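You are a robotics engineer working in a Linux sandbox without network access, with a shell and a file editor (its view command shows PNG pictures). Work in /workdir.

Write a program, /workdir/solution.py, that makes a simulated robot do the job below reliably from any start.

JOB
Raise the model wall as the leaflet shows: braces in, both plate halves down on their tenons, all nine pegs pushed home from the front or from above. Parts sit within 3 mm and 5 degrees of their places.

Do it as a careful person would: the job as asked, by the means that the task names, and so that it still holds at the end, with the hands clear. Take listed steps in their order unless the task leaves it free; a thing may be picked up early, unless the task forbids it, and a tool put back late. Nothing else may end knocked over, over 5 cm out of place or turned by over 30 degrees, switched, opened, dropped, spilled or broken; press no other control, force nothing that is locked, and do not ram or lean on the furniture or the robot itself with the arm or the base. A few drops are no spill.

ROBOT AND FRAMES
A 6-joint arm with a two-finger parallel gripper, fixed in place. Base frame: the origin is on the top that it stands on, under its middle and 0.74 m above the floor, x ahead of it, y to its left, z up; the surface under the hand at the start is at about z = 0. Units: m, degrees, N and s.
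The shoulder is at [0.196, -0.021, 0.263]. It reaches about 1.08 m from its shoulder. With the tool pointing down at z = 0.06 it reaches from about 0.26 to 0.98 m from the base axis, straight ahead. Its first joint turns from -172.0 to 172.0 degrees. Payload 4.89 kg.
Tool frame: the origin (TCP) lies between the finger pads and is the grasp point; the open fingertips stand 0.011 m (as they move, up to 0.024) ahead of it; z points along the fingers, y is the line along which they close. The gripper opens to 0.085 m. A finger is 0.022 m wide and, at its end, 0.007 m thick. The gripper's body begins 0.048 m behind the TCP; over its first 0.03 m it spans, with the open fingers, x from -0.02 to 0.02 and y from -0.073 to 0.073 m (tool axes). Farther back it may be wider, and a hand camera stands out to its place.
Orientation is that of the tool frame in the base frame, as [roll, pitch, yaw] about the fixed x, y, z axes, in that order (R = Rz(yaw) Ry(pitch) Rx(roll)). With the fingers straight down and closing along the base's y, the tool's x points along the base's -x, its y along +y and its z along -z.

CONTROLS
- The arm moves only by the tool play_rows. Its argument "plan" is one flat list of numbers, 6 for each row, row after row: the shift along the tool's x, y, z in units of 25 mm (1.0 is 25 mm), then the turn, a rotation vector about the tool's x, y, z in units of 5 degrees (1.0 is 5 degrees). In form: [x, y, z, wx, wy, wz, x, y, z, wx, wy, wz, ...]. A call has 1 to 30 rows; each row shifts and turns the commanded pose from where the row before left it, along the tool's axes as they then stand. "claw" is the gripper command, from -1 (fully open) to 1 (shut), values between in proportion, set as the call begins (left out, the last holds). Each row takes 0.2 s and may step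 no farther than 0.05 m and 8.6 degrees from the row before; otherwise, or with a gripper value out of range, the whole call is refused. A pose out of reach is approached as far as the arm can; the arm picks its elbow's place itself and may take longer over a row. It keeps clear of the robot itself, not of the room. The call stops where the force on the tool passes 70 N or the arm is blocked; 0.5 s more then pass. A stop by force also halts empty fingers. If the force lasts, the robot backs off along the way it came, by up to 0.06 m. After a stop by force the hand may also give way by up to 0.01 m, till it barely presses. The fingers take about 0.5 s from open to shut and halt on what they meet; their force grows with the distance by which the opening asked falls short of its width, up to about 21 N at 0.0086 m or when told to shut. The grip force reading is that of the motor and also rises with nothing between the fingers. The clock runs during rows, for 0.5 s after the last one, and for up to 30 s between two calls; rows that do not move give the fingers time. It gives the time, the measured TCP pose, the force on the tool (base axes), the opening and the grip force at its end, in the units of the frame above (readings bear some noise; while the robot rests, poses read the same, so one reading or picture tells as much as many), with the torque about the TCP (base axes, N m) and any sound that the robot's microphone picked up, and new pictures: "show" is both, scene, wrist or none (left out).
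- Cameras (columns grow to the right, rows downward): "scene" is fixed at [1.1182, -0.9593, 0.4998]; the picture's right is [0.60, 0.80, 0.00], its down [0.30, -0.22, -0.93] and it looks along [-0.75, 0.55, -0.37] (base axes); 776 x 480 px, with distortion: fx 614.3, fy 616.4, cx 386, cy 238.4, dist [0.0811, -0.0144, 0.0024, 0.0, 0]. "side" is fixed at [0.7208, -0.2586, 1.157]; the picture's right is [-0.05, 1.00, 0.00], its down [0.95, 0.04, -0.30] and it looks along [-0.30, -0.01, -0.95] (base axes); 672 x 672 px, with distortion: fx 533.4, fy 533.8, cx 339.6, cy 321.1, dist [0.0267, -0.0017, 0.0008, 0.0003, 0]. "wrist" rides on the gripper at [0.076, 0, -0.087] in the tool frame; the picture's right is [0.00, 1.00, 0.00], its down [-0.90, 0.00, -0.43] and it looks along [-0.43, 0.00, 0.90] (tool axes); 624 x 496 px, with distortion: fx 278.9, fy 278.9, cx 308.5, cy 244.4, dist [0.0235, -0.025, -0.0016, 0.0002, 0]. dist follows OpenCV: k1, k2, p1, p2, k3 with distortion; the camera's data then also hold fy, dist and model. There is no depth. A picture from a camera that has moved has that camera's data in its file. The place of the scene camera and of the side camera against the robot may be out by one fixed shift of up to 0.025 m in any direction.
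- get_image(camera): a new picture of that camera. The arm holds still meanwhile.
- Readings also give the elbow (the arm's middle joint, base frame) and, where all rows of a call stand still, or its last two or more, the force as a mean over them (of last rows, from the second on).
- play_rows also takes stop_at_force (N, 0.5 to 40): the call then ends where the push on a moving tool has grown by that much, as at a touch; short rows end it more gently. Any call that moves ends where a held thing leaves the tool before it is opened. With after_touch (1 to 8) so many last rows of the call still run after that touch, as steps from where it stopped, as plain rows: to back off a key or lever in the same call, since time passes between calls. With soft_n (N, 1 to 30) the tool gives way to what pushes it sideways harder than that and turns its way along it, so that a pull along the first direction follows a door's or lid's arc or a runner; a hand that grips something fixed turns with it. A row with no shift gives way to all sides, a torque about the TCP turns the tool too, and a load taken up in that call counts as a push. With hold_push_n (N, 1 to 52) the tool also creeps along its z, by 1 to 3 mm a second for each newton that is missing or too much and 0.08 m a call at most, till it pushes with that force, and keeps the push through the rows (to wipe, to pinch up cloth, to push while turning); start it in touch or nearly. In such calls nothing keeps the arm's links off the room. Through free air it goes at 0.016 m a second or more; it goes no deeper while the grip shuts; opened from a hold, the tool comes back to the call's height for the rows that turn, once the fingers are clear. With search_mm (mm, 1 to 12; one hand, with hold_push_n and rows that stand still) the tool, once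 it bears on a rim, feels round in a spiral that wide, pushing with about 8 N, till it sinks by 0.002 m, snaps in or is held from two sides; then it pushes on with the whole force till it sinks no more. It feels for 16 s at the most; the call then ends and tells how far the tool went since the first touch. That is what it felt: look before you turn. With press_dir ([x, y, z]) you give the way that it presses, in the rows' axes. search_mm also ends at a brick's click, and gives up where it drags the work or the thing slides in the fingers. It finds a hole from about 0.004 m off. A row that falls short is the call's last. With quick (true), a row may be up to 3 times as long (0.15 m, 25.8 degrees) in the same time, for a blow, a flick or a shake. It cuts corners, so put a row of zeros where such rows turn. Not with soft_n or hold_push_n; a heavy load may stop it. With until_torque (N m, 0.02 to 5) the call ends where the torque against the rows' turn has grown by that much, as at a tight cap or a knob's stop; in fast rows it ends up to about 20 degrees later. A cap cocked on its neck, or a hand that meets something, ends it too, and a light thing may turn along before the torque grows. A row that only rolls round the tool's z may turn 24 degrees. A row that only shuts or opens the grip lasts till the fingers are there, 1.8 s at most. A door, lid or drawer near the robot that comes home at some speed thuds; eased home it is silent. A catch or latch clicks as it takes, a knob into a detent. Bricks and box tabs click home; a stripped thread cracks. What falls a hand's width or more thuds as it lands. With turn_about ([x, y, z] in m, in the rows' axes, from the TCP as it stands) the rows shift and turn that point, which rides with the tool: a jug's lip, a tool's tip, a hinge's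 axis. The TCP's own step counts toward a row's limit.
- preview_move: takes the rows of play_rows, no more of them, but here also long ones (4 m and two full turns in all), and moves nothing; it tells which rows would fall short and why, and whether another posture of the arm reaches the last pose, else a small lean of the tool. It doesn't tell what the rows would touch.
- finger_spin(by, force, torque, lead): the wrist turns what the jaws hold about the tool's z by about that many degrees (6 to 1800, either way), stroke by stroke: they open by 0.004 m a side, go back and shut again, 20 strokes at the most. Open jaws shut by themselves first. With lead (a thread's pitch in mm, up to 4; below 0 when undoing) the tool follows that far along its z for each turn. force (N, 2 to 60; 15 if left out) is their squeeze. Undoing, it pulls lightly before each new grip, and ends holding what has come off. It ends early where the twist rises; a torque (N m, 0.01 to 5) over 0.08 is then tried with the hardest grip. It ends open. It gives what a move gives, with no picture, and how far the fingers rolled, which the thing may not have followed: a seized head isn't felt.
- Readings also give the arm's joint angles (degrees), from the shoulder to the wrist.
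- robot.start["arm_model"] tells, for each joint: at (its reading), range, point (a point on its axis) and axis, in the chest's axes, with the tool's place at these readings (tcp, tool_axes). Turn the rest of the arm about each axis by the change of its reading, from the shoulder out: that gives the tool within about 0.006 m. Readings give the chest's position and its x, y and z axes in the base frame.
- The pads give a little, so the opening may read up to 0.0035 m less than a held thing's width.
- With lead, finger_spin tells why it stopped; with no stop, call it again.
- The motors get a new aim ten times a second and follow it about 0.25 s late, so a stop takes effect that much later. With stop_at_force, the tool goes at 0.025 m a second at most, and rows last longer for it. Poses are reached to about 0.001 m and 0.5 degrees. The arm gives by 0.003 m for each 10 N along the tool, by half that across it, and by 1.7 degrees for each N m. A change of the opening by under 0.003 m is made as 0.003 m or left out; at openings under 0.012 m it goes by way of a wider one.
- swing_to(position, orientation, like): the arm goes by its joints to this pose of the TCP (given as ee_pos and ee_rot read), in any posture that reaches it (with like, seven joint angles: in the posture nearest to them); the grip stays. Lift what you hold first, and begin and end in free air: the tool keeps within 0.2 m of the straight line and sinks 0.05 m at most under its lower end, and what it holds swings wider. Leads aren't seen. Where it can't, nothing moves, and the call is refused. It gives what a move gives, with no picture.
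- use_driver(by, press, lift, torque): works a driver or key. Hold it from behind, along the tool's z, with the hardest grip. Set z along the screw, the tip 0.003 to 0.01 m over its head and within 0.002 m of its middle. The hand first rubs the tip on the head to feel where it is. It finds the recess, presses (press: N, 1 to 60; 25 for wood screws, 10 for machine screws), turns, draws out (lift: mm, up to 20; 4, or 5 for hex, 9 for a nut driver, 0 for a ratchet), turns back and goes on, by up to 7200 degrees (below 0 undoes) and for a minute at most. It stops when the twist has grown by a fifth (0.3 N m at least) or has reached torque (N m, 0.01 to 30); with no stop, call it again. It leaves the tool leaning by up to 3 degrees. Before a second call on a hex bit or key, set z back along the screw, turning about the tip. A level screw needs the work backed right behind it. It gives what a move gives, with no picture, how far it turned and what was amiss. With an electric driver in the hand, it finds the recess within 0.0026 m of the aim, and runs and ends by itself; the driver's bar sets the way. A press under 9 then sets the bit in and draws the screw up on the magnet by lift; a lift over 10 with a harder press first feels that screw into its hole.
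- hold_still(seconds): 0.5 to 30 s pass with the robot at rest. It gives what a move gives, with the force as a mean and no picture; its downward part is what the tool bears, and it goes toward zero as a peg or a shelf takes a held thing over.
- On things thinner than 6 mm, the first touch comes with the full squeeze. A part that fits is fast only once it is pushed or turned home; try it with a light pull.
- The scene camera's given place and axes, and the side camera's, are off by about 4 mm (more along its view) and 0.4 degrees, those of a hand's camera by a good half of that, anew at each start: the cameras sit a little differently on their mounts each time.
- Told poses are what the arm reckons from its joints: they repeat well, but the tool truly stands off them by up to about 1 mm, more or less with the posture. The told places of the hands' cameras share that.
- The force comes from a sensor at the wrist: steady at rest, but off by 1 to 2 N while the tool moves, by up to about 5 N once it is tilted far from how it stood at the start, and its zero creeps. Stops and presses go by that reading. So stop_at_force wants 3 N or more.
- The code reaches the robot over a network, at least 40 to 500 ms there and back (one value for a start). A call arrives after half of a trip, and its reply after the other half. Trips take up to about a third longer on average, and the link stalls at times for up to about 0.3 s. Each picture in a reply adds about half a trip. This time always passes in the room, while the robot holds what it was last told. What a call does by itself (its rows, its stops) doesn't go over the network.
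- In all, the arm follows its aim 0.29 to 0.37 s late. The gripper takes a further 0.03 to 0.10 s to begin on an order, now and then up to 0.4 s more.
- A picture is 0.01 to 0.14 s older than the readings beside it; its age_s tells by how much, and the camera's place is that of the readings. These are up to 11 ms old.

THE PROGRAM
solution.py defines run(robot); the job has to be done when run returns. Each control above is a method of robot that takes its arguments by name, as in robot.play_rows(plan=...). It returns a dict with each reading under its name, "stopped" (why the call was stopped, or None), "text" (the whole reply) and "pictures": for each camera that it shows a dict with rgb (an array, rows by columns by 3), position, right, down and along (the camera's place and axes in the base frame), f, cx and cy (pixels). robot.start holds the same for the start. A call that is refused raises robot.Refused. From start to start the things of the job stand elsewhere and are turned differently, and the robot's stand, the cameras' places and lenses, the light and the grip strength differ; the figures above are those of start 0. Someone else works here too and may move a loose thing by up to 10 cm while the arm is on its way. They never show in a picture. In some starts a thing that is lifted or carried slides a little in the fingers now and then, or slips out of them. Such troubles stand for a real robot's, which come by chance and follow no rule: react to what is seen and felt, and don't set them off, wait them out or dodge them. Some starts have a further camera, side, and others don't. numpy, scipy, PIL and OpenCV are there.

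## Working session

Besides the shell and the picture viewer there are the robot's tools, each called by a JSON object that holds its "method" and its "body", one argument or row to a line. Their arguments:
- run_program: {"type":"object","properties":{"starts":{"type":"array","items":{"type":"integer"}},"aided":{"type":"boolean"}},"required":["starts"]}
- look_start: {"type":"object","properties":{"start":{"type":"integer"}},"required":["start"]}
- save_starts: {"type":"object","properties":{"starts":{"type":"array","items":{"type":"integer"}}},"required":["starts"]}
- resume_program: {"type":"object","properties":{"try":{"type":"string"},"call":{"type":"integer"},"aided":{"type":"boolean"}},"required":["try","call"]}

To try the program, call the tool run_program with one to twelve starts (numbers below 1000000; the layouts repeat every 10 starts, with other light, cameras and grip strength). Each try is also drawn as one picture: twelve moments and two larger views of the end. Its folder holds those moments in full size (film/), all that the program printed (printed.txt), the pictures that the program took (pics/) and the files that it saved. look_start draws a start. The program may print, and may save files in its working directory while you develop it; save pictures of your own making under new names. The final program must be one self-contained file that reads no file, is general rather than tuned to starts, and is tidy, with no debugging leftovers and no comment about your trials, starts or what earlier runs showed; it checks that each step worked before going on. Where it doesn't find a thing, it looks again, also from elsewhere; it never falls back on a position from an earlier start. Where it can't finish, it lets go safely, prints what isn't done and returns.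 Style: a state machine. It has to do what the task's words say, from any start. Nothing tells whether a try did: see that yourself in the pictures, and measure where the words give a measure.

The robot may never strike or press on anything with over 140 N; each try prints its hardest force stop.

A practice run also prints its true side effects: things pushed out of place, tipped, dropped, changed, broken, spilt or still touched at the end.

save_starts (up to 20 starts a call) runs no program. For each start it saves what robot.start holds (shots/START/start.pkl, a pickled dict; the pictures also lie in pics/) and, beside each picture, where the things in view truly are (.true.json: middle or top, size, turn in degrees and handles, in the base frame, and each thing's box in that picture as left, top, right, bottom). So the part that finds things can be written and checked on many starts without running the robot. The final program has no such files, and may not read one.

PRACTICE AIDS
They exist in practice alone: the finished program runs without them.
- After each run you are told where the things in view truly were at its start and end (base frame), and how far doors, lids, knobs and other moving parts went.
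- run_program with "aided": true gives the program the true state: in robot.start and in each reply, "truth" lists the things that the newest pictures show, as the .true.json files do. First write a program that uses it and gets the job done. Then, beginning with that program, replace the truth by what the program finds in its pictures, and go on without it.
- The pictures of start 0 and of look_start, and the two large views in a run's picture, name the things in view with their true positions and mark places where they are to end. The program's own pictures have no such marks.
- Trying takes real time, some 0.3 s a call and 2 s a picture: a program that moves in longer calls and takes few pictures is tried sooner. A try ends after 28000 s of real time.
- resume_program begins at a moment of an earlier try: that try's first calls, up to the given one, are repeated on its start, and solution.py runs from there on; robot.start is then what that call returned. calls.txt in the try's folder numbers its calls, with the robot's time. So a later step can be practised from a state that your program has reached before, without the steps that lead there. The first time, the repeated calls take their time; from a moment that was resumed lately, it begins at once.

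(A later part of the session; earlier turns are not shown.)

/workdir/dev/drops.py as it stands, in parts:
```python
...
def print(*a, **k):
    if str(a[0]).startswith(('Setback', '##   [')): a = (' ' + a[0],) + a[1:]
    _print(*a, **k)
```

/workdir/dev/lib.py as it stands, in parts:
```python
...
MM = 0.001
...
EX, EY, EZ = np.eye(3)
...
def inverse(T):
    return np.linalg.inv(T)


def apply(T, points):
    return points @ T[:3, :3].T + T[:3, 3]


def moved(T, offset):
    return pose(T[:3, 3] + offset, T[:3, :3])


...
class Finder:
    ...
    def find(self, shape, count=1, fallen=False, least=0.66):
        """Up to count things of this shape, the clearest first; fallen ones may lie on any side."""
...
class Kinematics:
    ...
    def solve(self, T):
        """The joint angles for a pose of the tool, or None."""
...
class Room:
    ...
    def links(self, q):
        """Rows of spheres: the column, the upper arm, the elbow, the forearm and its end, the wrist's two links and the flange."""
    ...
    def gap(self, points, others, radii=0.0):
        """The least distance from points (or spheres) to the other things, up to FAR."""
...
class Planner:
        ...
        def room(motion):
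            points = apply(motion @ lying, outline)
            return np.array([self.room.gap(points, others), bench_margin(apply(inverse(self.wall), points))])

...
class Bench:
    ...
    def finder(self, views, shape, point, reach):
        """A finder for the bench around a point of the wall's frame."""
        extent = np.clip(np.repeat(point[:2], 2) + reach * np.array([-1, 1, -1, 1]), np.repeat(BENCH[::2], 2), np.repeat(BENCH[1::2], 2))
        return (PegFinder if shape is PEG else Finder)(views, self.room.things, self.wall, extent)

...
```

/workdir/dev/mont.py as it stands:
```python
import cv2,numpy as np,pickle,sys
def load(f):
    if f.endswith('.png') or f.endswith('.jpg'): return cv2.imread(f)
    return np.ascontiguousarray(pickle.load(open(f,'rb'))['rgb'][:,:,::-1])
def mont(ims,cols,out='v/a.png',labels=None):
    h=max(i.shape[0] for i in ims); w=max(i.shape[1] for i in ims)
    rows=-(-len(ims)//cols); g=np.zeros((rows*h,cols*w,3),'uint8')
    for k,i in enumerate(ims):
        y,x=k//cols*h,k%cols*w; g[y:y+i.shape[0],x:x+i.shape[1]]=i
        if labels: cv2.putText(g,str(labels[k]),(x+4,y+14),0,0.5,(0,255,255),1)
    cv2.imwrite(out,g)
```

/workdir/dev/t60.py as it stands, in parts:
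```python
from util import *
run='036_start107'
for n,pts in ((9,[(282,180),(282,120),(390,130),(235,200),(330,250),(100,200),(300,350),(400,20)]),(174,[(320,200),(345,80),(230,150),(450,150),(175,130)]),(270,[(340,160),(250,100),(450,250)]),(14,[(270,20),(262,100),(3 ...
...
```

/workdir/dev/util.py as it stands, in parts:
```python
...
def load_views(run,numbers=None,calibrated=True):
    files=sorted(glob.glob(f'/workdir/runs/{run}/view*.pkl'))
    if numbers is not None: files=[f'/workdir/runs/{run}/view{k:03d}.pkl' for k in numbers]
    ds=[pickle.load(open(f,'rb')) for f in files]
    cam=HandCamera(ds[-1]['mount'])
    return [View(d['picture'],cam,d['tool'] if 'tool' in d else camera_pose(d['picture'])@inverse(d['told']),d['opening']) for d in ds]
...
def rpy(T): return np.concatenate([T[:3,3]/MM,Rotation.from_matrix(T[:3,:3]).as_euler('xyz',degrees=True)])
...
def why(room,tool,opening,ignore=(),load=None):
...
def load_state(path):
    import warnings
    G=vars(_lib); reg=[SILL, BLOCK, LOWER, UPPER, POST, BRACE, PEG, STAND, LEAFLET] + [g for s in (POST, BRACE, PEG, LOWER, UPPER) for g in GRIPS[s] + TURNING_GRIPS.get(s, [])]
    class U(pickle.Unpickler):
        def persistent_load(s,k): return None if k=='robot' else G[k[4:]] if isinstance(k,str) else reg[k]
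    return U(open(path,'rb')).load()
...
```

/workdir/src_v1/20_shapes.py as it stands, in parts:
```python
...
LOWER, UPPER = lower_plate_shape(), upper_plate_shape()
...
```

View /workdir/v/a.png

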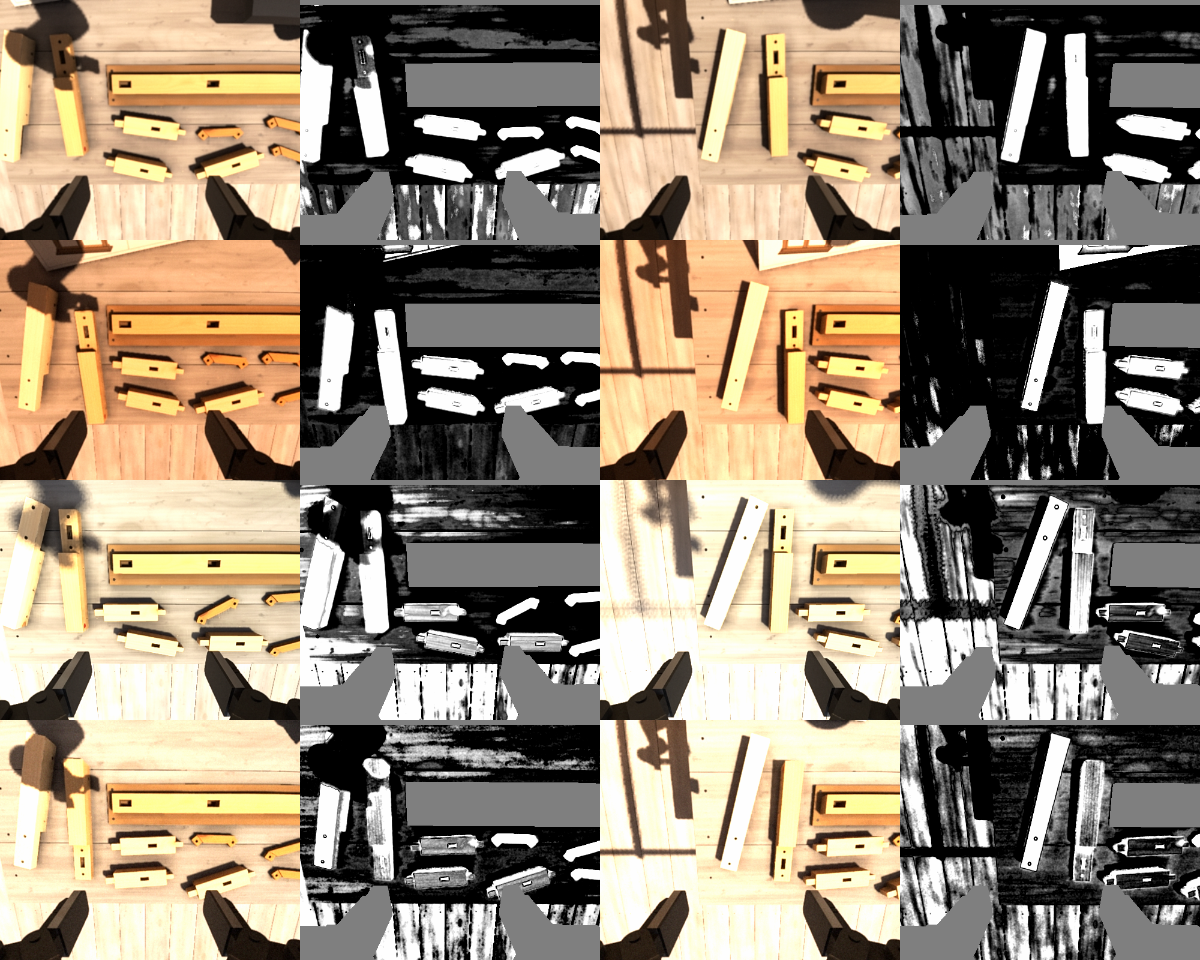

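```bash
cd /workdir/dev; export OMP_NUM_THREADS=1 OPENBLAS_NUM_THREADS=1; python3 t64.py 1.35 040_start240 040_start228 | grep -v " 4 match"; python3 t64.py 1 040_start240 040_start228 | grep -v " 4 match"; sed -n 120,277p ../src/40_vision.py
```

```text
040_start240 2 match [(0.45, 8), (0.45, 9)] wooden True support 0.79
040_start240 3 match [] wooden True support 0.71
040_start228 2 match [(0.74, 2), (0.74, 3)] wooden True support 0.78
040_start228 3 match [] wooden True support 0.86
040_start240 2 match [(0.54, 2), (0.54, 3)] wooden True support 0.81
040_start240 3 match [] wooden True support 0.80
040_start228 2 match [(0.66, 2), (0.66, 3)] wooden True support 0.83
040_start228 3 match [(0.71, 0), (0.71, 1)] wooden True support 0.90
        self.outer1 = np.abs(side1) < np.abs(side2)
        bevel = shape.bevel[index, None]
        self.bevel1, self.bevel2 = bevel * on_face1[index], bevel * on_face2[index]
        gaps = (pixels[None] - pixels[:, None]).astype(np.float32)
        over = np.abs(np.einsum("ijk,ik->ij", gaps, self.normal.astype(np.float32)))
        beside = np.abs(np.einsum("ijk,ik->ij", gaps, along.astype(np.float32)))
        crowded = ((over > 0.5) & (over < 2.4) & (beside < 2.5) & (np.abs(along @ along.T) > 0.95)).any(1)
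        groups, members, sizes = np.unique(shape.group[index], return_inverse=True, return_counts=True)
        self.share = np.where(crowded & ~self.rim, 0.1, 1.0) / (0.3 ** 2 + sizes[members] * 0.1 ** 2)

    def steps(self, reach):
        """The model's points in the base frame, and the picture's edges around them."""
        points = apply(self.thing.at(self.view.tool), self.point)
        offsets, size, rise = self.view.profiles(self.view.project(points), self.normal, reach)
        peak = np.zeros(size.shape, bool)
        peak[:, 1:-1] = (size[:, 1:-1] >= size[:, :-2]) & (size[:, 1:-1] > size[:, 2:])
        darker1 = rise * self.side[:, None] < 0
        peak &= darker1 | ~self.rim[:, None]
        return points, offsets, size, darker1, peak * np.clip((size - 4) / 18, 0, 1)

    def gradient(self, points):
        """Pixels along the normal for each metre that a point moves."""
        here = self.view.project(points)
        return np.stack([((self.view.project(points + 1e-4 * e) - here) * self.normal).sum(1) for e in np.eye(3)], 1) / 1e-4

    def match(self, reach):
        """Points, gradients, how far the nearest edge is (pixels), and how clear it is (0 to 1)."""
        points, offsets, size, darker1, clear = self.steps(reach)
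        best = (clear * np.exp(-(offsets / reach) ** 2)).argmax(1).clip(1, len(offsets) - 2)
        row = np.arange(self.count)
        before, top, after = size[row, best - 1], size[row, best], size[row, best + 1]
        offset = offsets[best] + 0.5 * np.clip(0.5 * (before - after) / np.minimum(before - 2 * top + after, -1e-6), -1, 1)
        gradient = self.gradient(points)
        first = np.where(self.crease, darker1[row, best], self.outer1)
        bevel = np.where(first[:, None], self.bevel1, self.bevel2) @ self.thing.at(self.view.tool)[:3, :3].T
        return points, gradient, offset - (gradient * bevel).sum(1), clear[row, best]


def leverage(frame, points, gradient):
    """Pixels for each unit of a twist in this frame."""
    local, slope = apply(inverse(frame), points), gradient @ frame[:3, :3]
    return np.hstack([slope, np.cross(local, slope)])


class Guess:
    """A pose to be refined: things that move as one, and their spread (mm, degrees) in a frame."""

    def __init__(self, things, frame, spread):
        self.things, self.frame = things, frame
        self.spread = np.array(spread, float) * np.repeat([MM, DEG], 3)
        self.starts = [thing.pose for thing in things]
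        self.x = np.zeros(6)
        self.support = self.samples = 0
        self.error = self.spread

    def set(self, x):
        self.x = x
        change = self.frame @ twist(x) @ inverse(self.frame)
        for thing, start in zip(self.things, self.starts):
            thing.pose = change @ start

    def leverage(self, view, points, gradient):
        frame = moved(self.frame, self.frame[:3, :3] @ self.x[:3])
        return leverage(view.tool @ frame if self.things[0].held else frame, points, gradient)

    def edges(self, views, things, farthest):
        found = (Edges(thing, view, things, farthest) for thing in self.things for view in views)
        return [edges for edges in found if edges.count]


def scan(guess, views, things, farthest=0.45):
    """Searches the guess's whole spread for the pose that meets most edges."""
    rng = np.random.default_rng(0)
    reach, responses, levers, weights = 20, [], [], []
    for edges in guess.edges(views, things, farthest):
        points, offsets, _, _, clear = edges.steps(reach)
        responses.append(clear)
        levers.append(guess.leverage(edges.view, points, edges.gradient(points)))
        weights.append(edges.share * np.where(edges.rim, 1.5, 1))
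    if not responses:
        return
    keep = rng.permutation(sum(map(len, weights)))[:500]
    response, lever, weight = (np.concatenate(x)[keep] for x in (responses, levers, weights))
    rows = np.arange(len(keep))[:, None]
    tries = rng.normal(size=(2500, 6)) * guess.spread * 1.2 - guess.x
    tries[0] = 0
    for blur, narrowing in ((2.2, 0.3), (1.5, 0.12), (1.0, 0.05), (0.8, 0)):
        kernel = np.exp(-0.5 * ((offsets[:, None] - offsets) / blur) ** 2)
        soft = np.pad((response[:, :, None] * kernel[None]).max(1), ((0, 0), (1, 1)))
        columns = np.clip(np.rint((lever @ tries.T - offsets[0]) * 2) + 1, 0, len(offsets) + 1).astype(int)
        score = weight @ soft[rows, columns] / weight.sum()
        score -= 0.004 * (((tries + guess.x) / guess.spread) ** 2).sum(1)
        best = tries[np.argsort(-score)[:25]]
        tries = np.vstack([best, np.repeat(best, 40, 0) + rng.normal(size=(1000, 6)) * guess.spread * narrowing])
    guess.set(guess.x + best[0])


def refine(guesses, views, things, farthest=0.45, play=0.0, free_mount=False, reaches=(3, 2.5, 2, 2)):
    """Least squares on the edges. Each view may be out by play (m); free_mount frees the camera's mount."""
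    camera = views[0].camera
    spread = np.concatenate([g.spread for g in guesses] + [np.full(3 * len(views), play + 1e-7)]
                            + [np.repeat([3 * MM, 0.3 * DEG], 3) if free_mount else np.full(6, 1e-8)])
    first_view, x = 6 * len(guesses), np.zeros(len(spread))
    x[:first_view] = np.concatenate([g.x for g in guesses])
    tools, mount = [view.tool for view in views], camera.mount
    for turn_number, reach in enumerate(reaches):
        if turn_number % 3 == 0:
            sets = [g.edges(views, things, farthest) for g in guesses]
        normal, right = np.diag(1 / spread ** 2), -x / spread ** 2
        for k, (guess, edge_sets) in enumerate(zip(guesses, sets)):
            met, total, guess.samples = np.zeros(2), np.zeros(2), 0
            for edges in edge_sets:
                points, gradient, miss, clear = edges.match(reach)
                rows = np.zeros((edges.count, len(x)))
                rows[:, 6 * k:6 * k + 6] = guess.leverage(edges.view, points, gradient)
                rows[:, -6:] = -leverage(edges.view.eye, points, gradient)
                if not edges.thing.held:
                    column = first_view + 3 * views.index(edges.view)
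                    rows[:, column:column + 3] = -gradient
                weight = edges.share * clear / (1 + (miss / (0.3 * reach)) ** 2) ** 2
                normal += rows.T @ (rows * weight[:, None])
                right += rows.T @ (weight * miss)
                shares = edges.share * np.array([~edges.rim, edges.rim])
                met += shares @ (np.minimum(2 * clear, 1) * (np.abs(miss) < 0.9))
                total += shares.sum(1)
                guess.samples += edges.count
            guess.support = (met @ (1, 3)) / (total @ (1, 3) + 1e-9)
        covariance = np.linalg.inv(normal * np.outer(spread, spread)) * np.outer(spread, spread)
        x = x + covariance @ right
        for k, guess in enumerate(guesses):
            guess.set(x[6 * k:6 * k + 6])
            guess.error = np.sqrt(np.diag(covariance)[6 * k:6 * k + 6])
        for k, (view, tool) in enumerate(zip(views, tools)):
            view.tool = moved(tool, x[first_view + 3 * k:first_view + 3 * k + 3])
        if free_mount:
            camera.mount = mount @ twist(x[-6:])
    for view, tool in zip(views, tools):
        view.tool = tool


def calibrate(thing, views):
    """Fits the camera's mount and the pose of a thing that the views show from all sides."""
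    rows, offsets = [1e-1 * np.eye(6)], [np.zeros(6)]
    for view in views:
        copy = Thing(thing.shape, thing.pose)
        guess = Guess([copy], pose(thing.centre), (4, 4, 4, 0.4, 0.4, 0.5))
        scan(guess, [view], [])
        refine([guess], [view], [])
        rows.append(guess.support ** 2 * np.hstack([np.eye(3), -view.eye[:3, :3]]))
        offsets.append(guess.support ** 2 * guess.x[:3])
    x = np.linalg.lstsq(np.vstack(rows), np.concatenate(offsets), rcond=None)[0]
    thing.pose = moved(thing.pose, x[:3])
    views[0].camera.mount = views[0].camera.mount @ pose(x[3:])
    guess = Guess([thing], pose(thing.centre), (3, 3, 1.5, 0.4, 0.4, 1))
    refine([guess], views, [], play=1.5 * MM, free_mount=True, reaches=(5, 4, 4, 3, 3, 3))
    refine([guess], views, [], play=0.3 * MM, free_mount=True)
    return guess
```

```bash
cd /workdir/dev; export OMP_NUM_THREADS=1 OPENBLAS_NUM_THREADS=1; cat > t66.py <<'EOF'
from util import *
run='036_start107'
def inwall(b,T):
    T=inverse(b.bench.wall)@T
    return np.round(np.concatenate([T[:3,3]/MM,Rotation.from_matrix(T[:3,:3]).as_euler('xyz',degrees=True)])).astype(int)
cases=[('0021',[[14],[15,16],[10,11,12,13]],(-0.483,-0.087)),('0731',[[174],[175,176,177,178],[264],[265,266]],(-0.1,-0.2)),('0963',[[270],[271,272,273,274],[277,278],[365,366],[371,372]],(0.2,-0.22))]
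for st,sets,p in cases[int(sys.argv[1])::int(sys.argv[2])]:
    b=load_state(f'/workdir/runs/{run}/state{st}.pkl'); b.room.things=[t for t in b.room.things if t.shape is not UPPER]
    for nums in sets:
        vs=load_views(run,nums); f=b.bench.finder(vs,UPPER,np.array([*p,0]),0.34 if len(nums)<3 else 1)
        fit,log=f.fit,{}
        def logged(*a,**k):
            s,t=fit(*a,**k); log[t]=s; return s,t
        f.fit=logged
        r=f.find(UPPER,3,fallen=True,least=0.45)
        print(nums,[(inwall(b,t.pose),round(log[t],2)) for t in r],flush=True)
EOF
python3 t66.py 0 2 > /tmp/a.txt 2>&1 & python3 t66.py 1 2 > /tmp/b.txt 2>&1; wait; cat /tmp/a.txt /tmp/b.txt
```

```text
[14] [(array([-483, -195,    0,    0,    0,   88]), np.float64(0.89))]
[15, 16] [(array([-483, -194,    3,    0,    1,   88]), np.float64(0.89))]
[10, 11, 12, 13] [(array([-484, -195,    1,    1,    0,   88]), np.float64(0.83))]
[270] [(array([  91, -223,    1,    0,    0,    1]), np.float64(0.91))]
[271, 272, 273, 274] [(array([  90, -222,    2,    0,    0,    0]), np.float64(0.87))]
[277, 278] [(array([  92, -223,    2,    1,    1,    1]), np.float64(0.85))]
[365, 366] [(array([  92, -223,    2,    1,    1,    1]), np.float64(0.85))]
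[371, 372] [(array([  92, -223,    2,    1,    1,    1]), np.float64(0.84))]
[174] [(array([  10, -199,   22,  -90,    0,  179]), np.float64(0.96))]
[175, 176, 177, 178] [(array([  10, -198,   23,  -89,    0,  179]), np.float64(0.95))]
[264] [(array([   9, -198,   22,  -90,    0,  179]), np.float64(1.0))]
[265, 266] [(array([  11, -198,   22,  -90,    0,  179]), np.float64(0.91))]
```

```bash
cd /workdir/dev; export OMP_NUM_THREADS=1 OPENBLAS_NUM_THREADS=1; ls ../runs/036_start101/state03* ../runs/036_start101/; sed -n 280,297p ../runs/036_start101/trace.txt | cut -c1-200; cat ../src/60_room.py ../src/50_kinematics.py; grep -rh "leant" ../runs/*/printed.txt ../runs/*/trace.txt | cut -c1-400 | sort | uniq -c | head
```

```text
../runs/036_start101/state0313.pkl
../runs/036_start101/state0319.pkl
../runs/036_start101/state0346.pkl
../runs/036_start101/state0396.pkl

../runs/036_start101/:
calls.txt
film
film.png
fit000_f.pkl
fit009_f.pkl
fit009_x.pkl
fit010_x.pkl
fit011_f.pkl
fit011_x.pkl
fit013_f.pkl
fit014_x.pkl
fit015_f.pkl
fit015_x.pkl
fit017_f.pkl
fit018_x.pkl
fit019_x.pkl
fit020_x.pkl
fit021_x.pkl
fit022_x.pkl
fit023_x.pkl
fit024_x.pkl
fit025_x.pkl
fit026_x.pkl
fit027_x.pkl
fit028_x.pkl
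fit029_x.pkl
fit030_x.pkl
fit031_x.pkl
fit032_x.pkl
fit033_x.pkl
fit034_x.pkl
fit035_x.pkl
fit036_x.pkl
fit037_x.pkl
fit038_x.pkl
fit039_x.pkl
fit040_x.pkl
fit041_x.pkl
fit042_x.pkl
fit043_x.pkl
fit044_x.pkl
fit045_x.pkl
fit046_x.pkl
fit047_x.pkl
fit048_x.pkl
fit049_x.pkl
fit050_x.pkl
fit051_x.pkl
fit053_x.pkl
fit054_x.pkl
fit055_x.pkl
fit056_f.pkl
fit056_x.pkl
fit058_f.pkl
fit059_x.pkl
fit060_x.pkl
fit061_x.pkl
fit062_x.pkl
fit063_x.pkl
fit064_x.pkl
fit065_x.pkl
fit066_x.pkl
fit068_f.pkl
fit068_x.pkl
fit070_f.pkl
fit071_x.pkl
fit072_x.pkl
fit073_x.pkl
fit074_x.pkl
fit075_x.pkl
fit076_x.pkl
fit077_x.pkl
fit078_x.pkl
fit079_x.pkl
fit080_x.pkl
fit081_x.pkl
fit082_x.pkl
fit083_f.pkl
fit083_x.pkl
fit085_f.pkl
fit086_x.pkl
fit087_x.pkl
fit088_x.pkl
fit089_x.pkl
fit090_x.pkl
fit091_x.pkl
fit093_x.pkl
fit094_x.pkl
fit095_x.pkl
fit096_x.pkl
fit097_x.pkl
fit098_x.pkl
fit100_x.pkl
fit102_x.pkl
fit103_x.pkl
fit104_x.pkl
fit105_x.pkl
fit106_x.pkl
fit107_x.pkl
fit108_x.pkl
fit109_x.pkl
fit110_x.pkl
fit111_x.pkl
fit113_x.pkl
fit114_x.pkl
fit115_x.pkl
fit116_x.pkl
fit117_x.pkl
fit118_x.pkl
fit120_x.pkl
fit123_x.pkl
fit124_x.pkl
fit125_x.pkl
fit127_x.pkl
fit128_x.pkl
fit129_x.pkl
fit132_x.pkl
fit133_x.pkl
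fit134_x.pkl
fit135_x.pkl
fit136_x.pkl
fit137_x.pkl
fit138_x.pkl
fit139_x.pkl
fit140_x.pkl
fit141_x.pkl
fit142_x.pkl
fit143_x.pkl
fit144_x.pkl
fit145_x.pkl
fit146_x.pkl
fit147_x.pkl
fit148_x.pkl
fit149_x.pkl
fit151_x.pkl
fit154_x.pkl
fit155_x.pkl
fit156_x.pkl
fit157_x.pkl
fit158_x.pkl
fit159_x.pkl
fit160_x.pkl
fit161_x.pkl
fit162_x.pkl
fit163_x.pkl
fit164_x.pkl
fit165_x.pkl
fit166_x.pkl
fit167_x.pkl
fit168_x.pkl
fit169_x.pkl
fit170_x.pkl
fit171_x.pkl
fit172_x.pkl
fit173_x.pkl
fit174_x.pkl
fit175_f.pkl
fit175_x.pkl
fit177_f.pkl
fit179_f.pkl
fit179_x.pkl
fit180_x.pkl
fit183_f.pkl
fit183_x.pkl
fit185_f.pkl
fit186_x.pkl
fit187_x.pkl
fit188_x.pkl
fit189_x.pkl
fit190_x.pkl
fit191_x.pkl
fit192_x.pkl
fit193_x.pkl
fit194_x.pkl
fit195_x.pkl
fit196_x.pkl
fit197_x.pkl
fit198_x.pkl
fit199_x.pkl
fit200_x.pkl
fit202_x.pkl
fit203_x.pkl
fit204_x.pkl
fit205_x.pkl
fit206_x.pkl
fit207_x.pkl
fit208_x.pkl
fit209_x.pkl
fit210_x.pkl
fit211_x.pkl
fit212_x.pkl
fit213_x.pkl
fit214_x.pkl
fit215_x.pkl
fit216_x.pkl
fit219_x.pkl
fit221_x.pkl
fit222_x.pkl
fit223_x.pkl
fit224_x.pkl
fit225_x.pkl
fit226_x.pkl
fit227_x.pkl
fit228_x.pkl
fit229_x.pkl
fit230_x.pkl
pics
printed.txt
solution.py
state0021.pkl
state0028.pkl
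state0034.pkl
state0038.pkl
state0044.pkl
state0074.pkl
state0104.pkl
state0133.pkl
state0162.pkl
state0190.pkl
state0240.pkl
state0246.pkl
state0274.pkl
state0313.pkl
state0319.pkl
state0346.pkl
state0396.pkl
state0402.pkl
state0431.pkl
state0469.pkl
state0473.pkl
state0508.pkl
state0543.pkl
state0551.pkl
state0596.pkl
state0598.pkl
state0606.pkl
state0647.pkl
state0684.pkl
state0727.pkl
state0743.pkl
state0763.pkl
state0804.pkl
state0850.pkl
state0895.pkl
state0906.pkl
state0928.pkl
state0970.pkl
state1015.pkl
state1046.pkl
state1089.pkl
state1107.pkl
state1131.pkl
state1145.pkl
state1163.pkl
state1165.pkl
trace.txt
view000.pkl
view001.pkl
view002.pkl
view003.pkl
view004.pkl
view005.pkl
view006.pkl
view007.pkl
view008.pkl
view009.pkl
view010.pkl
view011.pkl
view012.pkl
view013.pkl
view014.pkl
view015.pkl
view016.pkl
view017.pkl
view018.pkl
view019.pkl
view020.pkl
view021.pkl
view022.pkl
view023.pkl
view024.pkl
view025.pkl
view026.pkl
view027.pkl
view028.pkl
view029.pkl
view030.pkl
view031.pkl
view032.pkl
view033.pkl
view034.pkl
view035.pkl
view036.pkl
view037.pkl
view038.pkl
view039.pkl
view040.pkl
view041.pkl
view042.pkl
view043.pkl
view044.pkl
view045.pkl
view046.pkl
view047.pkl
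view048.pkl
view049.pkl
view050.pkl
view051.pkl
view052.pkl
view053.pkl
view054.pkl
view055.pkl
view056.pkl
view057.pkl
view058.pkl
view059.pkl
view060.pkl
view061.pkl
view062.pkl
view063.pkl
view064.pkl
view065.pkl
view066.pkl
view067.pkl
view068.pkl
view069.pkl
view070.pkl
view071.pkl
view072.pkl
view073.pkl
view074.pkl
view075.pkl
view076.pkl
view077.pkl
view078.pkl
view079.pkl
view080.pkl
view081.pkl
view082.pkl
view083.pkl
view084.pkl
view085.pkl
view086.pkl
view087.pkl
view088.pkl
view089.pkl
view090.pkl
view091.pkl
view092.pkl
view093.pkl
view094.pkl
view095.pkl
view096.pkl
view097.pkl
view098.pkl
view099.pkl
view100.pkl
view101.pkl
view102.pkl
view103.pkl
view104.pkl
view105.pkl
view106.pkl
view107.pkl
view108.pkl
view109.pkl
view110.pkl
view111.pkl
view112.pkl
view113.pkl
view114.pkl
view115.pkl
view116.pkl
view117.pkl
view118.pkl
view119.pkl
view120.pkl
view121.pkl
view122.pkl
view123.pkl
view124.pkl
view125.pkl
view126.pkl
view127.pkl
view128.pkl
view129.pkl
view130.pkl
view131.pkl
view132.pkl
view133.pkl
view134.pkl
view135.pkl
view136.pkl
view137.pkl
view138.pkl
view139.pkl
view140.pkl
view141.pkl
view142.pkl
view143.pkl
view144.pkl
view145.pkl
view146.pkl
view147.pkl
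view148.pkl
view149.pkl
view150.pkl
view151.pkl
view152.pkl
view153.pkl
view154.pkl
view155.pkl
view156.pkl
view157.pkl
view158.pkl
view159.pkl
view160.pkl
view161.pkl
view162.pkl
view163.pkl
view164.pkl
view165.pkl
view166.pkl
view167.pkl
view168.pkl
view169.pkl
view170.pkl
view171.pkl
view172.pkl
view173.pkl
view174.pkl
view175.pkl
view176.pkl
view177.pkl
view178.pkl
view179.pkl
view180.pkl
view181.pkl
view182.pkl
view183.pkl
view184.pkl
view185.pkl
view186.pkl
view187.pkl
view188.pkl
view189.pkl
view190.pkl
view191.pkl
view192.pkl
view193.pkl
view194.pkl
view195.pkl
view196.pkl
view197.pkl
view198.pkl
view199.pkl
view200.pkl
view201.pkl
view202.pkl
view203.pkl
view204.pkl
view205.pkl
view206.pkl
view207.pkl
view208.pkl
view209.pkl
view210.pkl
view211.pkl
view212.pkl
view213.pkl
view214.pkl
view215.pkl
view216.pkl
view217.pkl
view218.pkl
view219.pkl
view220.pkl
view221.pkl
view222.pkl
view223.pkl
view224.pkl
view225.pkl
view226.pkl
view227.pkl
view228.pkl
view229.pkl
view230.pkl
view231.pkl
present [brace 4] call 328 t 642
    fit brace held v[74] [ 0.   0.  -0.1  0.3 -0.1 -0. ] s0.85 n192 
    fit wall v[73, 74] [ 0.3 -0.1  0.3  0.1 -0.1 -0. ] s0.86 n861 
    fit post v[73, 74] [-0.3 -0.2  0.   0.  -0.  -0. ] s0.91 n367 [-0.3 -0.2  0.   0.   0.   0. ]
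insert [brace 4] call 329 t 645
    feed 27.5 | 10.4:-1,0,-1 24.5:-3,1,1 25.7:-9,-1,3
    fit brace held v[75] [-0.   0.1  0.1  0.3 -0.8  0.5] s0.88 n136 
    lacking -3.7
release [brace 4] call 342 t 660
    lacking -3.7
check [brace 4] call 346 t 666
    fit wall v[76] [ 0.5  0.2  0.4  0.1 -0.1  0. ] s0.85 n549 
    fit post v[76] [ 0.4  0.5  0.   0.1 -0.1  1.2] s0.96 n276 [ 0.4  0.5  0.   0.1 -0.1  1.2]
    fit brace v[76] [-0.7  0.1  0.2 -0.6 -1.2  0.4] s0.74 n191 [-1.   0.4 -0.9 -0.6 -1.2  0.4]
    lacking 0.7
choose [brace 4] call 346 t 666
    job brace 3 [ 398 -103    9    0    0    7] cost 2.3  0s
approach [brace 3] call 346 t 666

# ---------------------------------------------------------------- clearances and routes

STAND = Shape([box(-130, 160, -280, 120, 0, 105), box(-140, -40, -230, -130, 105, 1200)], step=8 * MM)
# All the room behind the wall's left half that the leaning leaflet may take up (the wall's frame).
LEAFLET = Shape([[box(-580, 10, 125, 450, 0, 0)[0], box(-580, 10, 270, 450, 0, 290)[1]]], step=8 * MM)
BENCH = (-0.6, 0.6, -0.3, 0.3)  # From left to right and from front to back, in the wall's frame.


def bench_margin(points):
    """How far within the bench's edges these points of the wall's frame stay."""
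    return min((points[..., :2] - BENCH[::2]).min(), (BENCH[1::2] - points[..., :2]).min())


def gripper_shape(opening, cache={}):
    key = round(opening / (0.5 * MM))
    if key not in cache:
        hulls = [hull_planes(np.reshape(s, (-1, 3)) * MM) for s in hand_solids(opening) + FITTINGS]
        cache[key] = hand_points(opening), hulls
    return cache[key]


def lowest_of_hand(tool, opening):
    return apply(tool, gripper_shape(opening)[0])[:, 2].min()


def capsule(a, b, radius):
    count = 2 + int(np.linalg.norm(b - a) / 0.03)
    return np.column_stack([np.linspace(a, b, count), np.full(count, radius)])


def spacing(a, b):
    """The least distance from points or spheres to spheres."""
    return (np.linalg.norm(a[:, None, :3] - b[:, :3], axis=2) - a[:, 3:].sum(1, keepdims=True) - b[:, 3]).min()


class Room:
    """All that is known to stand about, and the ways through it."""

    FAR = 0.04
    DETOUR = np.array([15, 15, 15, 30, 30, 40]) * DEG
    LEVEL = -3 * MM  # The arm may reckon the bench's top to be this low.

    def __init__(self, kinematics):
        self.kinematics = kinematics
        self.things, self.held = [], None
        self.fixtures = [Thing(STAND, pose())]

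    def links(self, q):
        """Rows of spheres: the column, the upper arm, the elbow, the forearm and its end, the wrist's two links and the flange."""
        normal, elbow, first, wrist, tool = self.kinematics.frames(q)
        base, z = self.kinematics.base, tool[:3, 2]
        second, end, along = first + self.kinematics.offset * normal, first + 0.007 * normal, unit(first - elbow)
        return [capsule(base - 0.12 * EZ, base + 0.02 * EZ, 0.09), capsule(base + 0.138 * normal, elbow + 0.138 * normal, 0.084),
                capsule(elbow + 0.02 * normal, elbow + 0.15 * normal, 0.07), capsule(elbow + 0.007 * normal, end, 0.049),
                capsule(end - 0.08 * along, end + 0.032 * along, 0.053), capsule(first - 0.015 * normal, second, 0.054),
                capsule(second - 0.1 * (wrist - second), wrist, 0.054), capsule(wrist - 0.02 * z, wrist + 0.08 * z, 0.05)]

    def own_room(self, links, hand):
        """How far the arm is from where it refuses to come any nearer to itself."""
        column, upper_arm, _, forearm, _, wrist, _, flange = links
        return min(spacing(hand, np.vstack([column, upper_arm, forearm])), spacing(wrist, column), spacing(flange, forearm),
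                   self.gap(wrist[:, :3], self.fixtures[:1], wrist[:, 3] + 3 * MM)) - 8 * MM

    def load_room(self, tool, load):
        """How far a held part stays from the arm."""
        links = self.links(self.kinematics.solve(tool))
        return spacing(apply(load.at(tool), load.shape.outline[::3]), np.vstack(links[:-1]))

    def gap(self, points, others, radii=0.0):
        """The least distance from points (or spheres) to the other things, up to FAR."""
        least = self.FAR
        radii = np.broadcast_to(radii, len(points))
        for other in others:
            local = apply(inverse(other.pose), points)
            outside = np.linalg.norm(np.maximum(np.abs(local - other.shape.centre) - other.shape.half, 0), axis=1)
            near = outside - radii < least
            if near.any():
                least = min(least, (other.shape.distance(local[near]) - radii[near]).min())
        return least

    def hand_gap(self, tool, opening, others):
        points, hulls = gripper_shape(opening)
        points = apply(tool, points)
        others = [o for o in others if np.linalg.norm(o.centre - tool[:3, 3]) < o.shape.radius + 0.22]
        least = min(self.gap(points, others), points[:, 2].min() - self.LEVEL)
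        if others and least < 0.02:
            local = apply(inverse(tool), np.vstack([apply(o.pose, o.shape.outline) for o in others]))
            local = local[(np.abs(local[:, :2]).max(1) < 0.11) & (local[:, 2] < 0.045)]
            for hull in hulls if len(local) else ():
                least = min(least, max((local @ hull[:, :3].T + hull[:, 3]).max(1).min(), least - 0.005))
        return least

    def load_gap(self, tool, load, others):
        T = load.at(tool)
        points = apply(T, load.shape.outline)
        others = [o for o in others if np.linalg.norm(o.centre - apply(T, load.shape.centre)) < o.shape.radius + load.shape.radius + self.FAR]
        least = min(self.gap(points, others), points[:, 2].min() - self.LEVEL)
        if others:
            least = min(least, self.gap(np.vstack([apply(o.pose, o.shape.outline) for o in others]), [Thing(load.shape, T)]))
        return least

    def clearance(self, tool, opening, load=None, ignore=(), passing=False):
        """How near the arm, the hand and its load come to anything; far below zero if out of reach.

        The shoulder hardly strays from its course, so in passing a little room counts for more there.
        """
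        q = self.kinematics.solve(tool)
        if q is None or self.kinematics.slack(q) < 1:
            return -1.0
        others = [t for t in self.things + self.fixtures if not t.held and t not in ignore]
        links = self.links(q)
        shoulder, moving = np.split(np.vstack(links[1:]), [3])
        least = min(self.gap(shoulder[:, :3], others, shoulder[:, 3]) * (6 if passing else 1),
                    self.gap(moving[:, :3], others, moving[:, 3]), (moving[:, 2] - moving[:, 3]).min(),
                    3 * self.own_room(links, apply(tool, gripper_shape(opening)[0][::6])), self.hand_gap(tool, opening, others))
        if load:
            least = min(least, self.load_gap(tool, load, others), self.load_room(tool, load))
        return least

    def sweep(self, a, b):
        """The tool's poses from after one posture up to another, with the joints turning evenly."""
        count = 1
        while True:
            poses = [self.kinematics.tool(a + s * (b - a)) for s in np.linspace(0, 1, count + 1)]
            steps = np.array([apart(P, Q) for P, Q in zip(poses, poses[1:])]).max(0) / (0.04, 7.8)
            if steps.max() <= 1:
                return poses[1:]
            count = max(count + 1, int(count * steps.max()))

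    def routes(self, A, B, opening, margin, wanted):
        """Clear ways from A to B: out along the fingers and up, across by the joints, and in again. Detours come last."""
        known, ways, rng = {}, [], np.random.default_rng(0)

        def clearance(T):
            key = np.round(T, 4).tobytes()
            if key not in known:
                known[key] = self.clearance(T, opening, self.held, passing=True)
            return known[key]

        def clear(poses, ends):
            """Near its ends a way may be as tight as these are."""
            return all(clearance(T) >= min([margin] + [clearance(E) - 0.002 + 0.1 * apart(T, E)[0] for E in ends])
                       for T in poses[len(poses) // 2:] + poses[:len(poses) // 2])

        def legs(end):
            for back, up, aside in itertools.product((0, 0.06, 0.13), (0, 0.05, 0.11, 0.19, 0.28), (0 * EX, EX, EY, -EX, -EY)):
                behind = end @ shift(z=-back)
                poses = [end] + (line(end, behind, 0.02) if back else [])
                poses += line(behind, moved(behind, up * (EZ + 0.3 * aside)), 0.03) if up else []
                q = self.kinematics.solve(poses[-1])
                if q is not None and (up or not aside.any()):
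                    yield back + up + 0.5 * aside.any(), poses, q

        def opens(leg):
            if id(leg) not in known:
                known[id(leg)] = clear(leg, leg[:1])
            return known[id(leg)]

        def open_ways():
            for (_, out, a), (_, back_in, b) in sorted(itertools.product(legs(A), legs(B)), key=lambda way: way[0][0] + way[1][0]):
                if opens(out) and opens(back_in):
                    ways.append((out, a, back_in, b))
                    yield ways[-1], 0

        def detours():
            for _ in range(300 if ways else 0):
                yield ways[rng.integers(len(ways))], rng.normal(size=6) * self.DETOUR

        for (out, a, back_in, b), aside in itertools.chain(itertools.islice(open_ways(), 250), detours()) if clearance(B) > 0 else ():
            via = (a + b) / 2 + aside
            if self.kinematics.slack(via) > 1 and clear([self.kinematics.tool(via)], [A, B]):
                across = self.sweep(a, via) + self.sweep(via, b)
                between = [pose((P[:3, 3] + Q[:3, 3]) / 2, Q[:3, :3]) for P, Q in zip(across, across[1:])]
                if wanted(across) and clear(across, [A, B]) and clear(between, [A, B]):
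                    yield out[1:] + across[:-1] + back_in[::-1]

# ---------------------------------------------------------------- the arm's kinematics

class Kinematics:
    """The six-joint arm with its elbow up, built from the model that the robot tells."""

    def __init__(self, start):
        model = start["arm_model"]
        used = [k for k, (low, high) in enumerate(model["range"]) if high > low]
        self.used = used
        self.limits = np.array(model["range"], float)[used] * DEG
        q = np.array(model["at"], float)[used] * DEG
        point = np.array(model["point"], float)[used] + start["chest position"]
        normal = np.array([-np.sin(q[0]), np.cos(q[0]), 0])
        tool_z = np.array(model["tool_axes"], float)[2]
        tcp = np.array(model["tcp"]) + start["chest position"]

        def length(a, b):
            return np.linalg.norm(np.cross(b - a, normal))

        self.base = point[0]
        self.upper_arm, self.forearm = length(point[1], point[2]), length(point[2], point[3])
        self.hand = (tcp - point[4]) @ tool_z
        wrist = tcp - self.hand * tool_z
        self.wrist_link, self.offset = length(point[3], wrist), (wrist - self.base) @ normal

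    def joints(self, reading):
        return np.array(reading["joint angles"], float)[self.used] * DEG

    def frames(self, q):
        """The shoulder's axis, the elbow, the first wrist joint, the wrist's centre and the tool's pose."""
        radial = np.array([np.cos(q[0]), np.sin(q[0]), 0])
        normal = np.array([-radial[1], radial[0], 0])
        elbow = self.base + self.upper_arm * (np.sin(q[1]) * radial + np.cos(q[1]) * EZ)
        first = elbow + self.forearm * (np.sin(q[1] + q[2]) * radial + np.cos(q[1] + q[2]) * EZ)
        pitch = q[1] + q[2] - q[3]
        link = np.cos(pitch) * radial - np.sin(pitch) * EZ
        down = -np.sin(pitch) * radial - np.cos(pitch) * EZ
        wrist = first + self.offset * normal + self.wrist_link * link
        z = np.sin(q[4]) * down + np.cos(q[4]) * normal
        side = np.sin(q[4]) * normal - np.cos(q[4]) * down
        x = -np.cos(q[5]) * link + np.sin(q[5]) * side
        y = np.cos(q[5]) * side + np.sin(q[5]) * link
        return normal, elbow, first, wrist, pose(wrist + self.hand * z, np.column_stack([x, y, z]))

    def tool(self, q):
        return self.frames(q)[-1]

    def solve(self, T):
        """The joint angles for a pose of the tool, or None."""
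        x, y, z = T[:3, :3].T
        wrist = T[:3, 3] - self.hand * z - self.base
        distance = np.hypot(wrist[0], wrist[1])
        if distance < self.offset + 0.03:
            return None
        q0 = np.arctan2(wrist[1], wrist[0]) - np.arcsin(self.offset / distance)
        radial = np.array([np.cos(q0), np.sin(q0), 0])
        q4 = np.arccos(np.clip(z[1] * radial[0] - z[0] * radial[1], -1, 1))
        pitch = np.arctan2(-z @ radial, -z[2])
        link = np.cos(pitch) * radial - np.sin(pitch) * EZ
        first = wrist - self.wrist_link * link
        out, up = first @ radial, first[2]
        cosine = (out ** 2 + up ** 2 - self.upper_arm ** 2 - self.forearm ** 2) / (2 * self.upper_arm * self.forearm)
        if abs(cosine) > 1:
            return None
        q2 = np.arccos(cosine)
        q1 = np.arctan2(out, up) - np.arctan2(self.forearm * np.sin(q2), self.upper_arm + self.forearm * cosine)
        return np.array([q0, q1, q2, q1 + q2 - pitch, q4, np.arctan2(y @ link, -x @ link)])

    def slack(self, q):
        """Degrees left to the nearest joint limit, stretched elbow or straight wrist."""
        return min((q - self.limits[:, 0]).min(), (self.limits[:, 1] - q).min(),
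                   q[2] - 16 * DEG, q[4] - 14 * DEG, 166 * DEG - q[4]) / DEG

      1     feed 60.0 | 34.9:-1,1,0 54.3:1,1,-2 leant on something
      2 Setback in set_down: leant on something
```

```bash
cd /workdir/dev; export OMP_NUM_THREADS=1 OPENBLAS_NUM_THREADS=1; cat > t67.py <<'EOF'
from util import *
run='036_start101'
b=load_state(f'/workdir/runs/{run}/state0396.pkl'); room=b.room; W=inverse(b.bench.wall)
v77,v78=load_views(run,[77,78])
print('after withdraw', rpy(W@b.arm.tool).round(), b.arm.reply['joint angles'], b.arm.reply['ft_force'])
print(b.arm.reply['text'][-700:])
print('v78', rpy(W@v78.tool).round())
for up in (0,-20,-40,-54,-60):
    T=moved(v78.tool,up*MM*EZ); print(up, why(room,T,0.022))
    q=room.kinematics.solve(T)
    print('    ',[(k,round(min(room.gap(l[:,:3],[o],l[:,3]) for o in room.things)*1e3,1)) for k,l in enumerate(room.links(q))], 'stand',[round(room.gap(l[:,:3],room.fixtures[:1],l[:,3])*1e3) for l in room.links(q)])
print(why(room,b.arm.tool,b.arm.opening))
for l in room.links(room.kinematics.solve(moved(v78.tool,-0.055*EZ))): print((apply(W,l[[0,-1],:3])*1e3).round().tolist(), l[0,3])
EOF
python3 t67.py; grep -n "^39[2-6] \|^38[0-9] " ../runs/036_start101/calls.txt | tr '\n' ';'; ls ../runs/036_start101/film | head -20 | tr '\n' ' '
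```

```text
after withdraw [397. -99.  63. 179.   0.   7.] [0.5, 16.6, 0.0, 143.4, 161.5, 90.3, 83.5] [0.3, 1.4, 0.8]
t: 755.1
ee_pos: [0.4204, 0.1357, 0.0625]
ee_rot: [178.6, 0.4, 96.9]
ft_force: [0.3, 1.4, 0.8]
mean force: [0.44, 1.36, 0.73]
moment: [-0.19, 0.05, -0.01]
grip_width: 0.0351
gripper_force: 0.0
joint angles: [0.5, 16.6, 0.0, 143.4, 161.5, 90.3, 83.5]
elbow: [0.181, 0.008, 0.67]
joints allow a turn about the tool's z of: [90.0, -250.0]
chest position: [0.0001, -0.0001, 0.263]
chest axes: [[1.0, 0.0, 0.0], [0.0, 1.0, 0.0], [0.0, 0.0, 1.0]]
hardest press of base, trunk or arm so far: 45 N
v78 [ 398. -106.   90. -173.   -0.    7.]
0 ([1, 13, 136, 142, 91, 84], 40.0, [(32.0, 'self'), (40.0, 'arm-block')])
     [(0, 40.0), (1, 40.0), (2, 40.0), (3, 40.0), (4, 40.0), (5, 40.0), (6, 40.0), (7, 40.0)] stand [-52, 40, 40, 40, 40, 40, 40, 40]
-20 ([1, 16, 137, 146, 91, 84], 40.0, [(32.0, 'self'), (40.0, 'arm-block')])
     [(0, 40.0), (1, 40.0), (2, 40.0), (3, 40.0), (4, 40.0), (5, 40.0), (6, 40.0), (7, 40.0)] stand [-52, 40, 40, 40, 40, 40, 40, 40]
-40 ([1, 20, 137, 150, 91, 84], np.float64(25.9), [(np.float64(25.9), 'hand-block'), (np.float64(25.9), 'hand-brace')])
     [(0, 40.0), (1, 40.0), (2, 40.0), (3, 40.0), (4, np.float64(27.5)), (5, 40.0), (6, 40.0), (7, 40.0)] stand [-52, 40, 40, 40, 40, 40, 40, 40]
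-54 ([1, 23, 137, 153, 91, 84], np.float64(11.9), [(np.float64(11.9), 'hand-block'), (np.float64(11.9), 'hand-brace')])
     [(0, 40.0), (1, 40.0), (2, 40.0), (3, np.float64(38.9)), (4, np.float64(15.7)), (5, np.float64(31.2)), (6, 40.0), (7, 40.0)] stand [-52, 40, 40, 40, 40, 40, 40, 40]
-60 ([1, 24, 137, 154, 91, 84], np.float64(5.9), [(np.float64(5.9), 'hand-block'), (np.float64(5.9), 'hand-brace')])
     [(0, 40.0), (1, 40.0), (2, 40.0), (3, np.float64(33.5)), (4, np.float64(11.0)), (5, np.float64(25.7)), (6, 40.0), (7, 40.0)] stand [-52, 40, 40, 40, 40, 40, 40, 40]
([0, 17, 143, 161, 90, 84], np.float64(13.1), [(np.float64(13.1), 'arm-post'), (32.0, 'self')])
[[260.0, 260.0, 144.0], [260.0, 260.0, 284.0]] 0.09
[[398.0, 262.0, 265.0], [400.0, 97.0, 656.0]] 0.084
[[282.0, 95.0, 656.0], [412.0, 97.0, 656.0]] 0.07
[[269.0, 94.0, 656.0], [272.0, -38.0, 287.0]] 0.049
[[272.0, -11.0, 362.0], [272.0, -49.0, 257.0]] 0.053
[[250.0, -39.0, 287.0], [399.0, -36.0, 287.0]] 0.054
[[399.0, -26.0, 288.0], [401.0, -135.0, 275.0]] 0.054
[[401.0, -138.0, 295.0], [400.0, -125.0, 195.0]] 0.05
380:380 734.8 s play_rows;381:381 736.0 s play_rows;382:382 737.2 s play_rows;383:383 738.3 s play_rows;384:384 739.5 s play_rows;385:385 740.7 s play_rows;386:386 741.8 s play_rows;387:387 743.0 s play_rows;388:388 744.2 s play_rows;389:389 745.4 s play_rows;392:392 749.9 s play_rows;393:393 750.1 s preview_move;394:394 752.2 s play_rows;395:395 753.7 s play_rows;396:396 755.1 s play_rows;00_0s.png 01_66s.png 02_126s.png 03_204s.png 04_320s.png 05_498s.png 06_692s.png 07_951s.png 08_1170s.png 09_1437s.png 10_1682s.png 11_2032s.png 
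```

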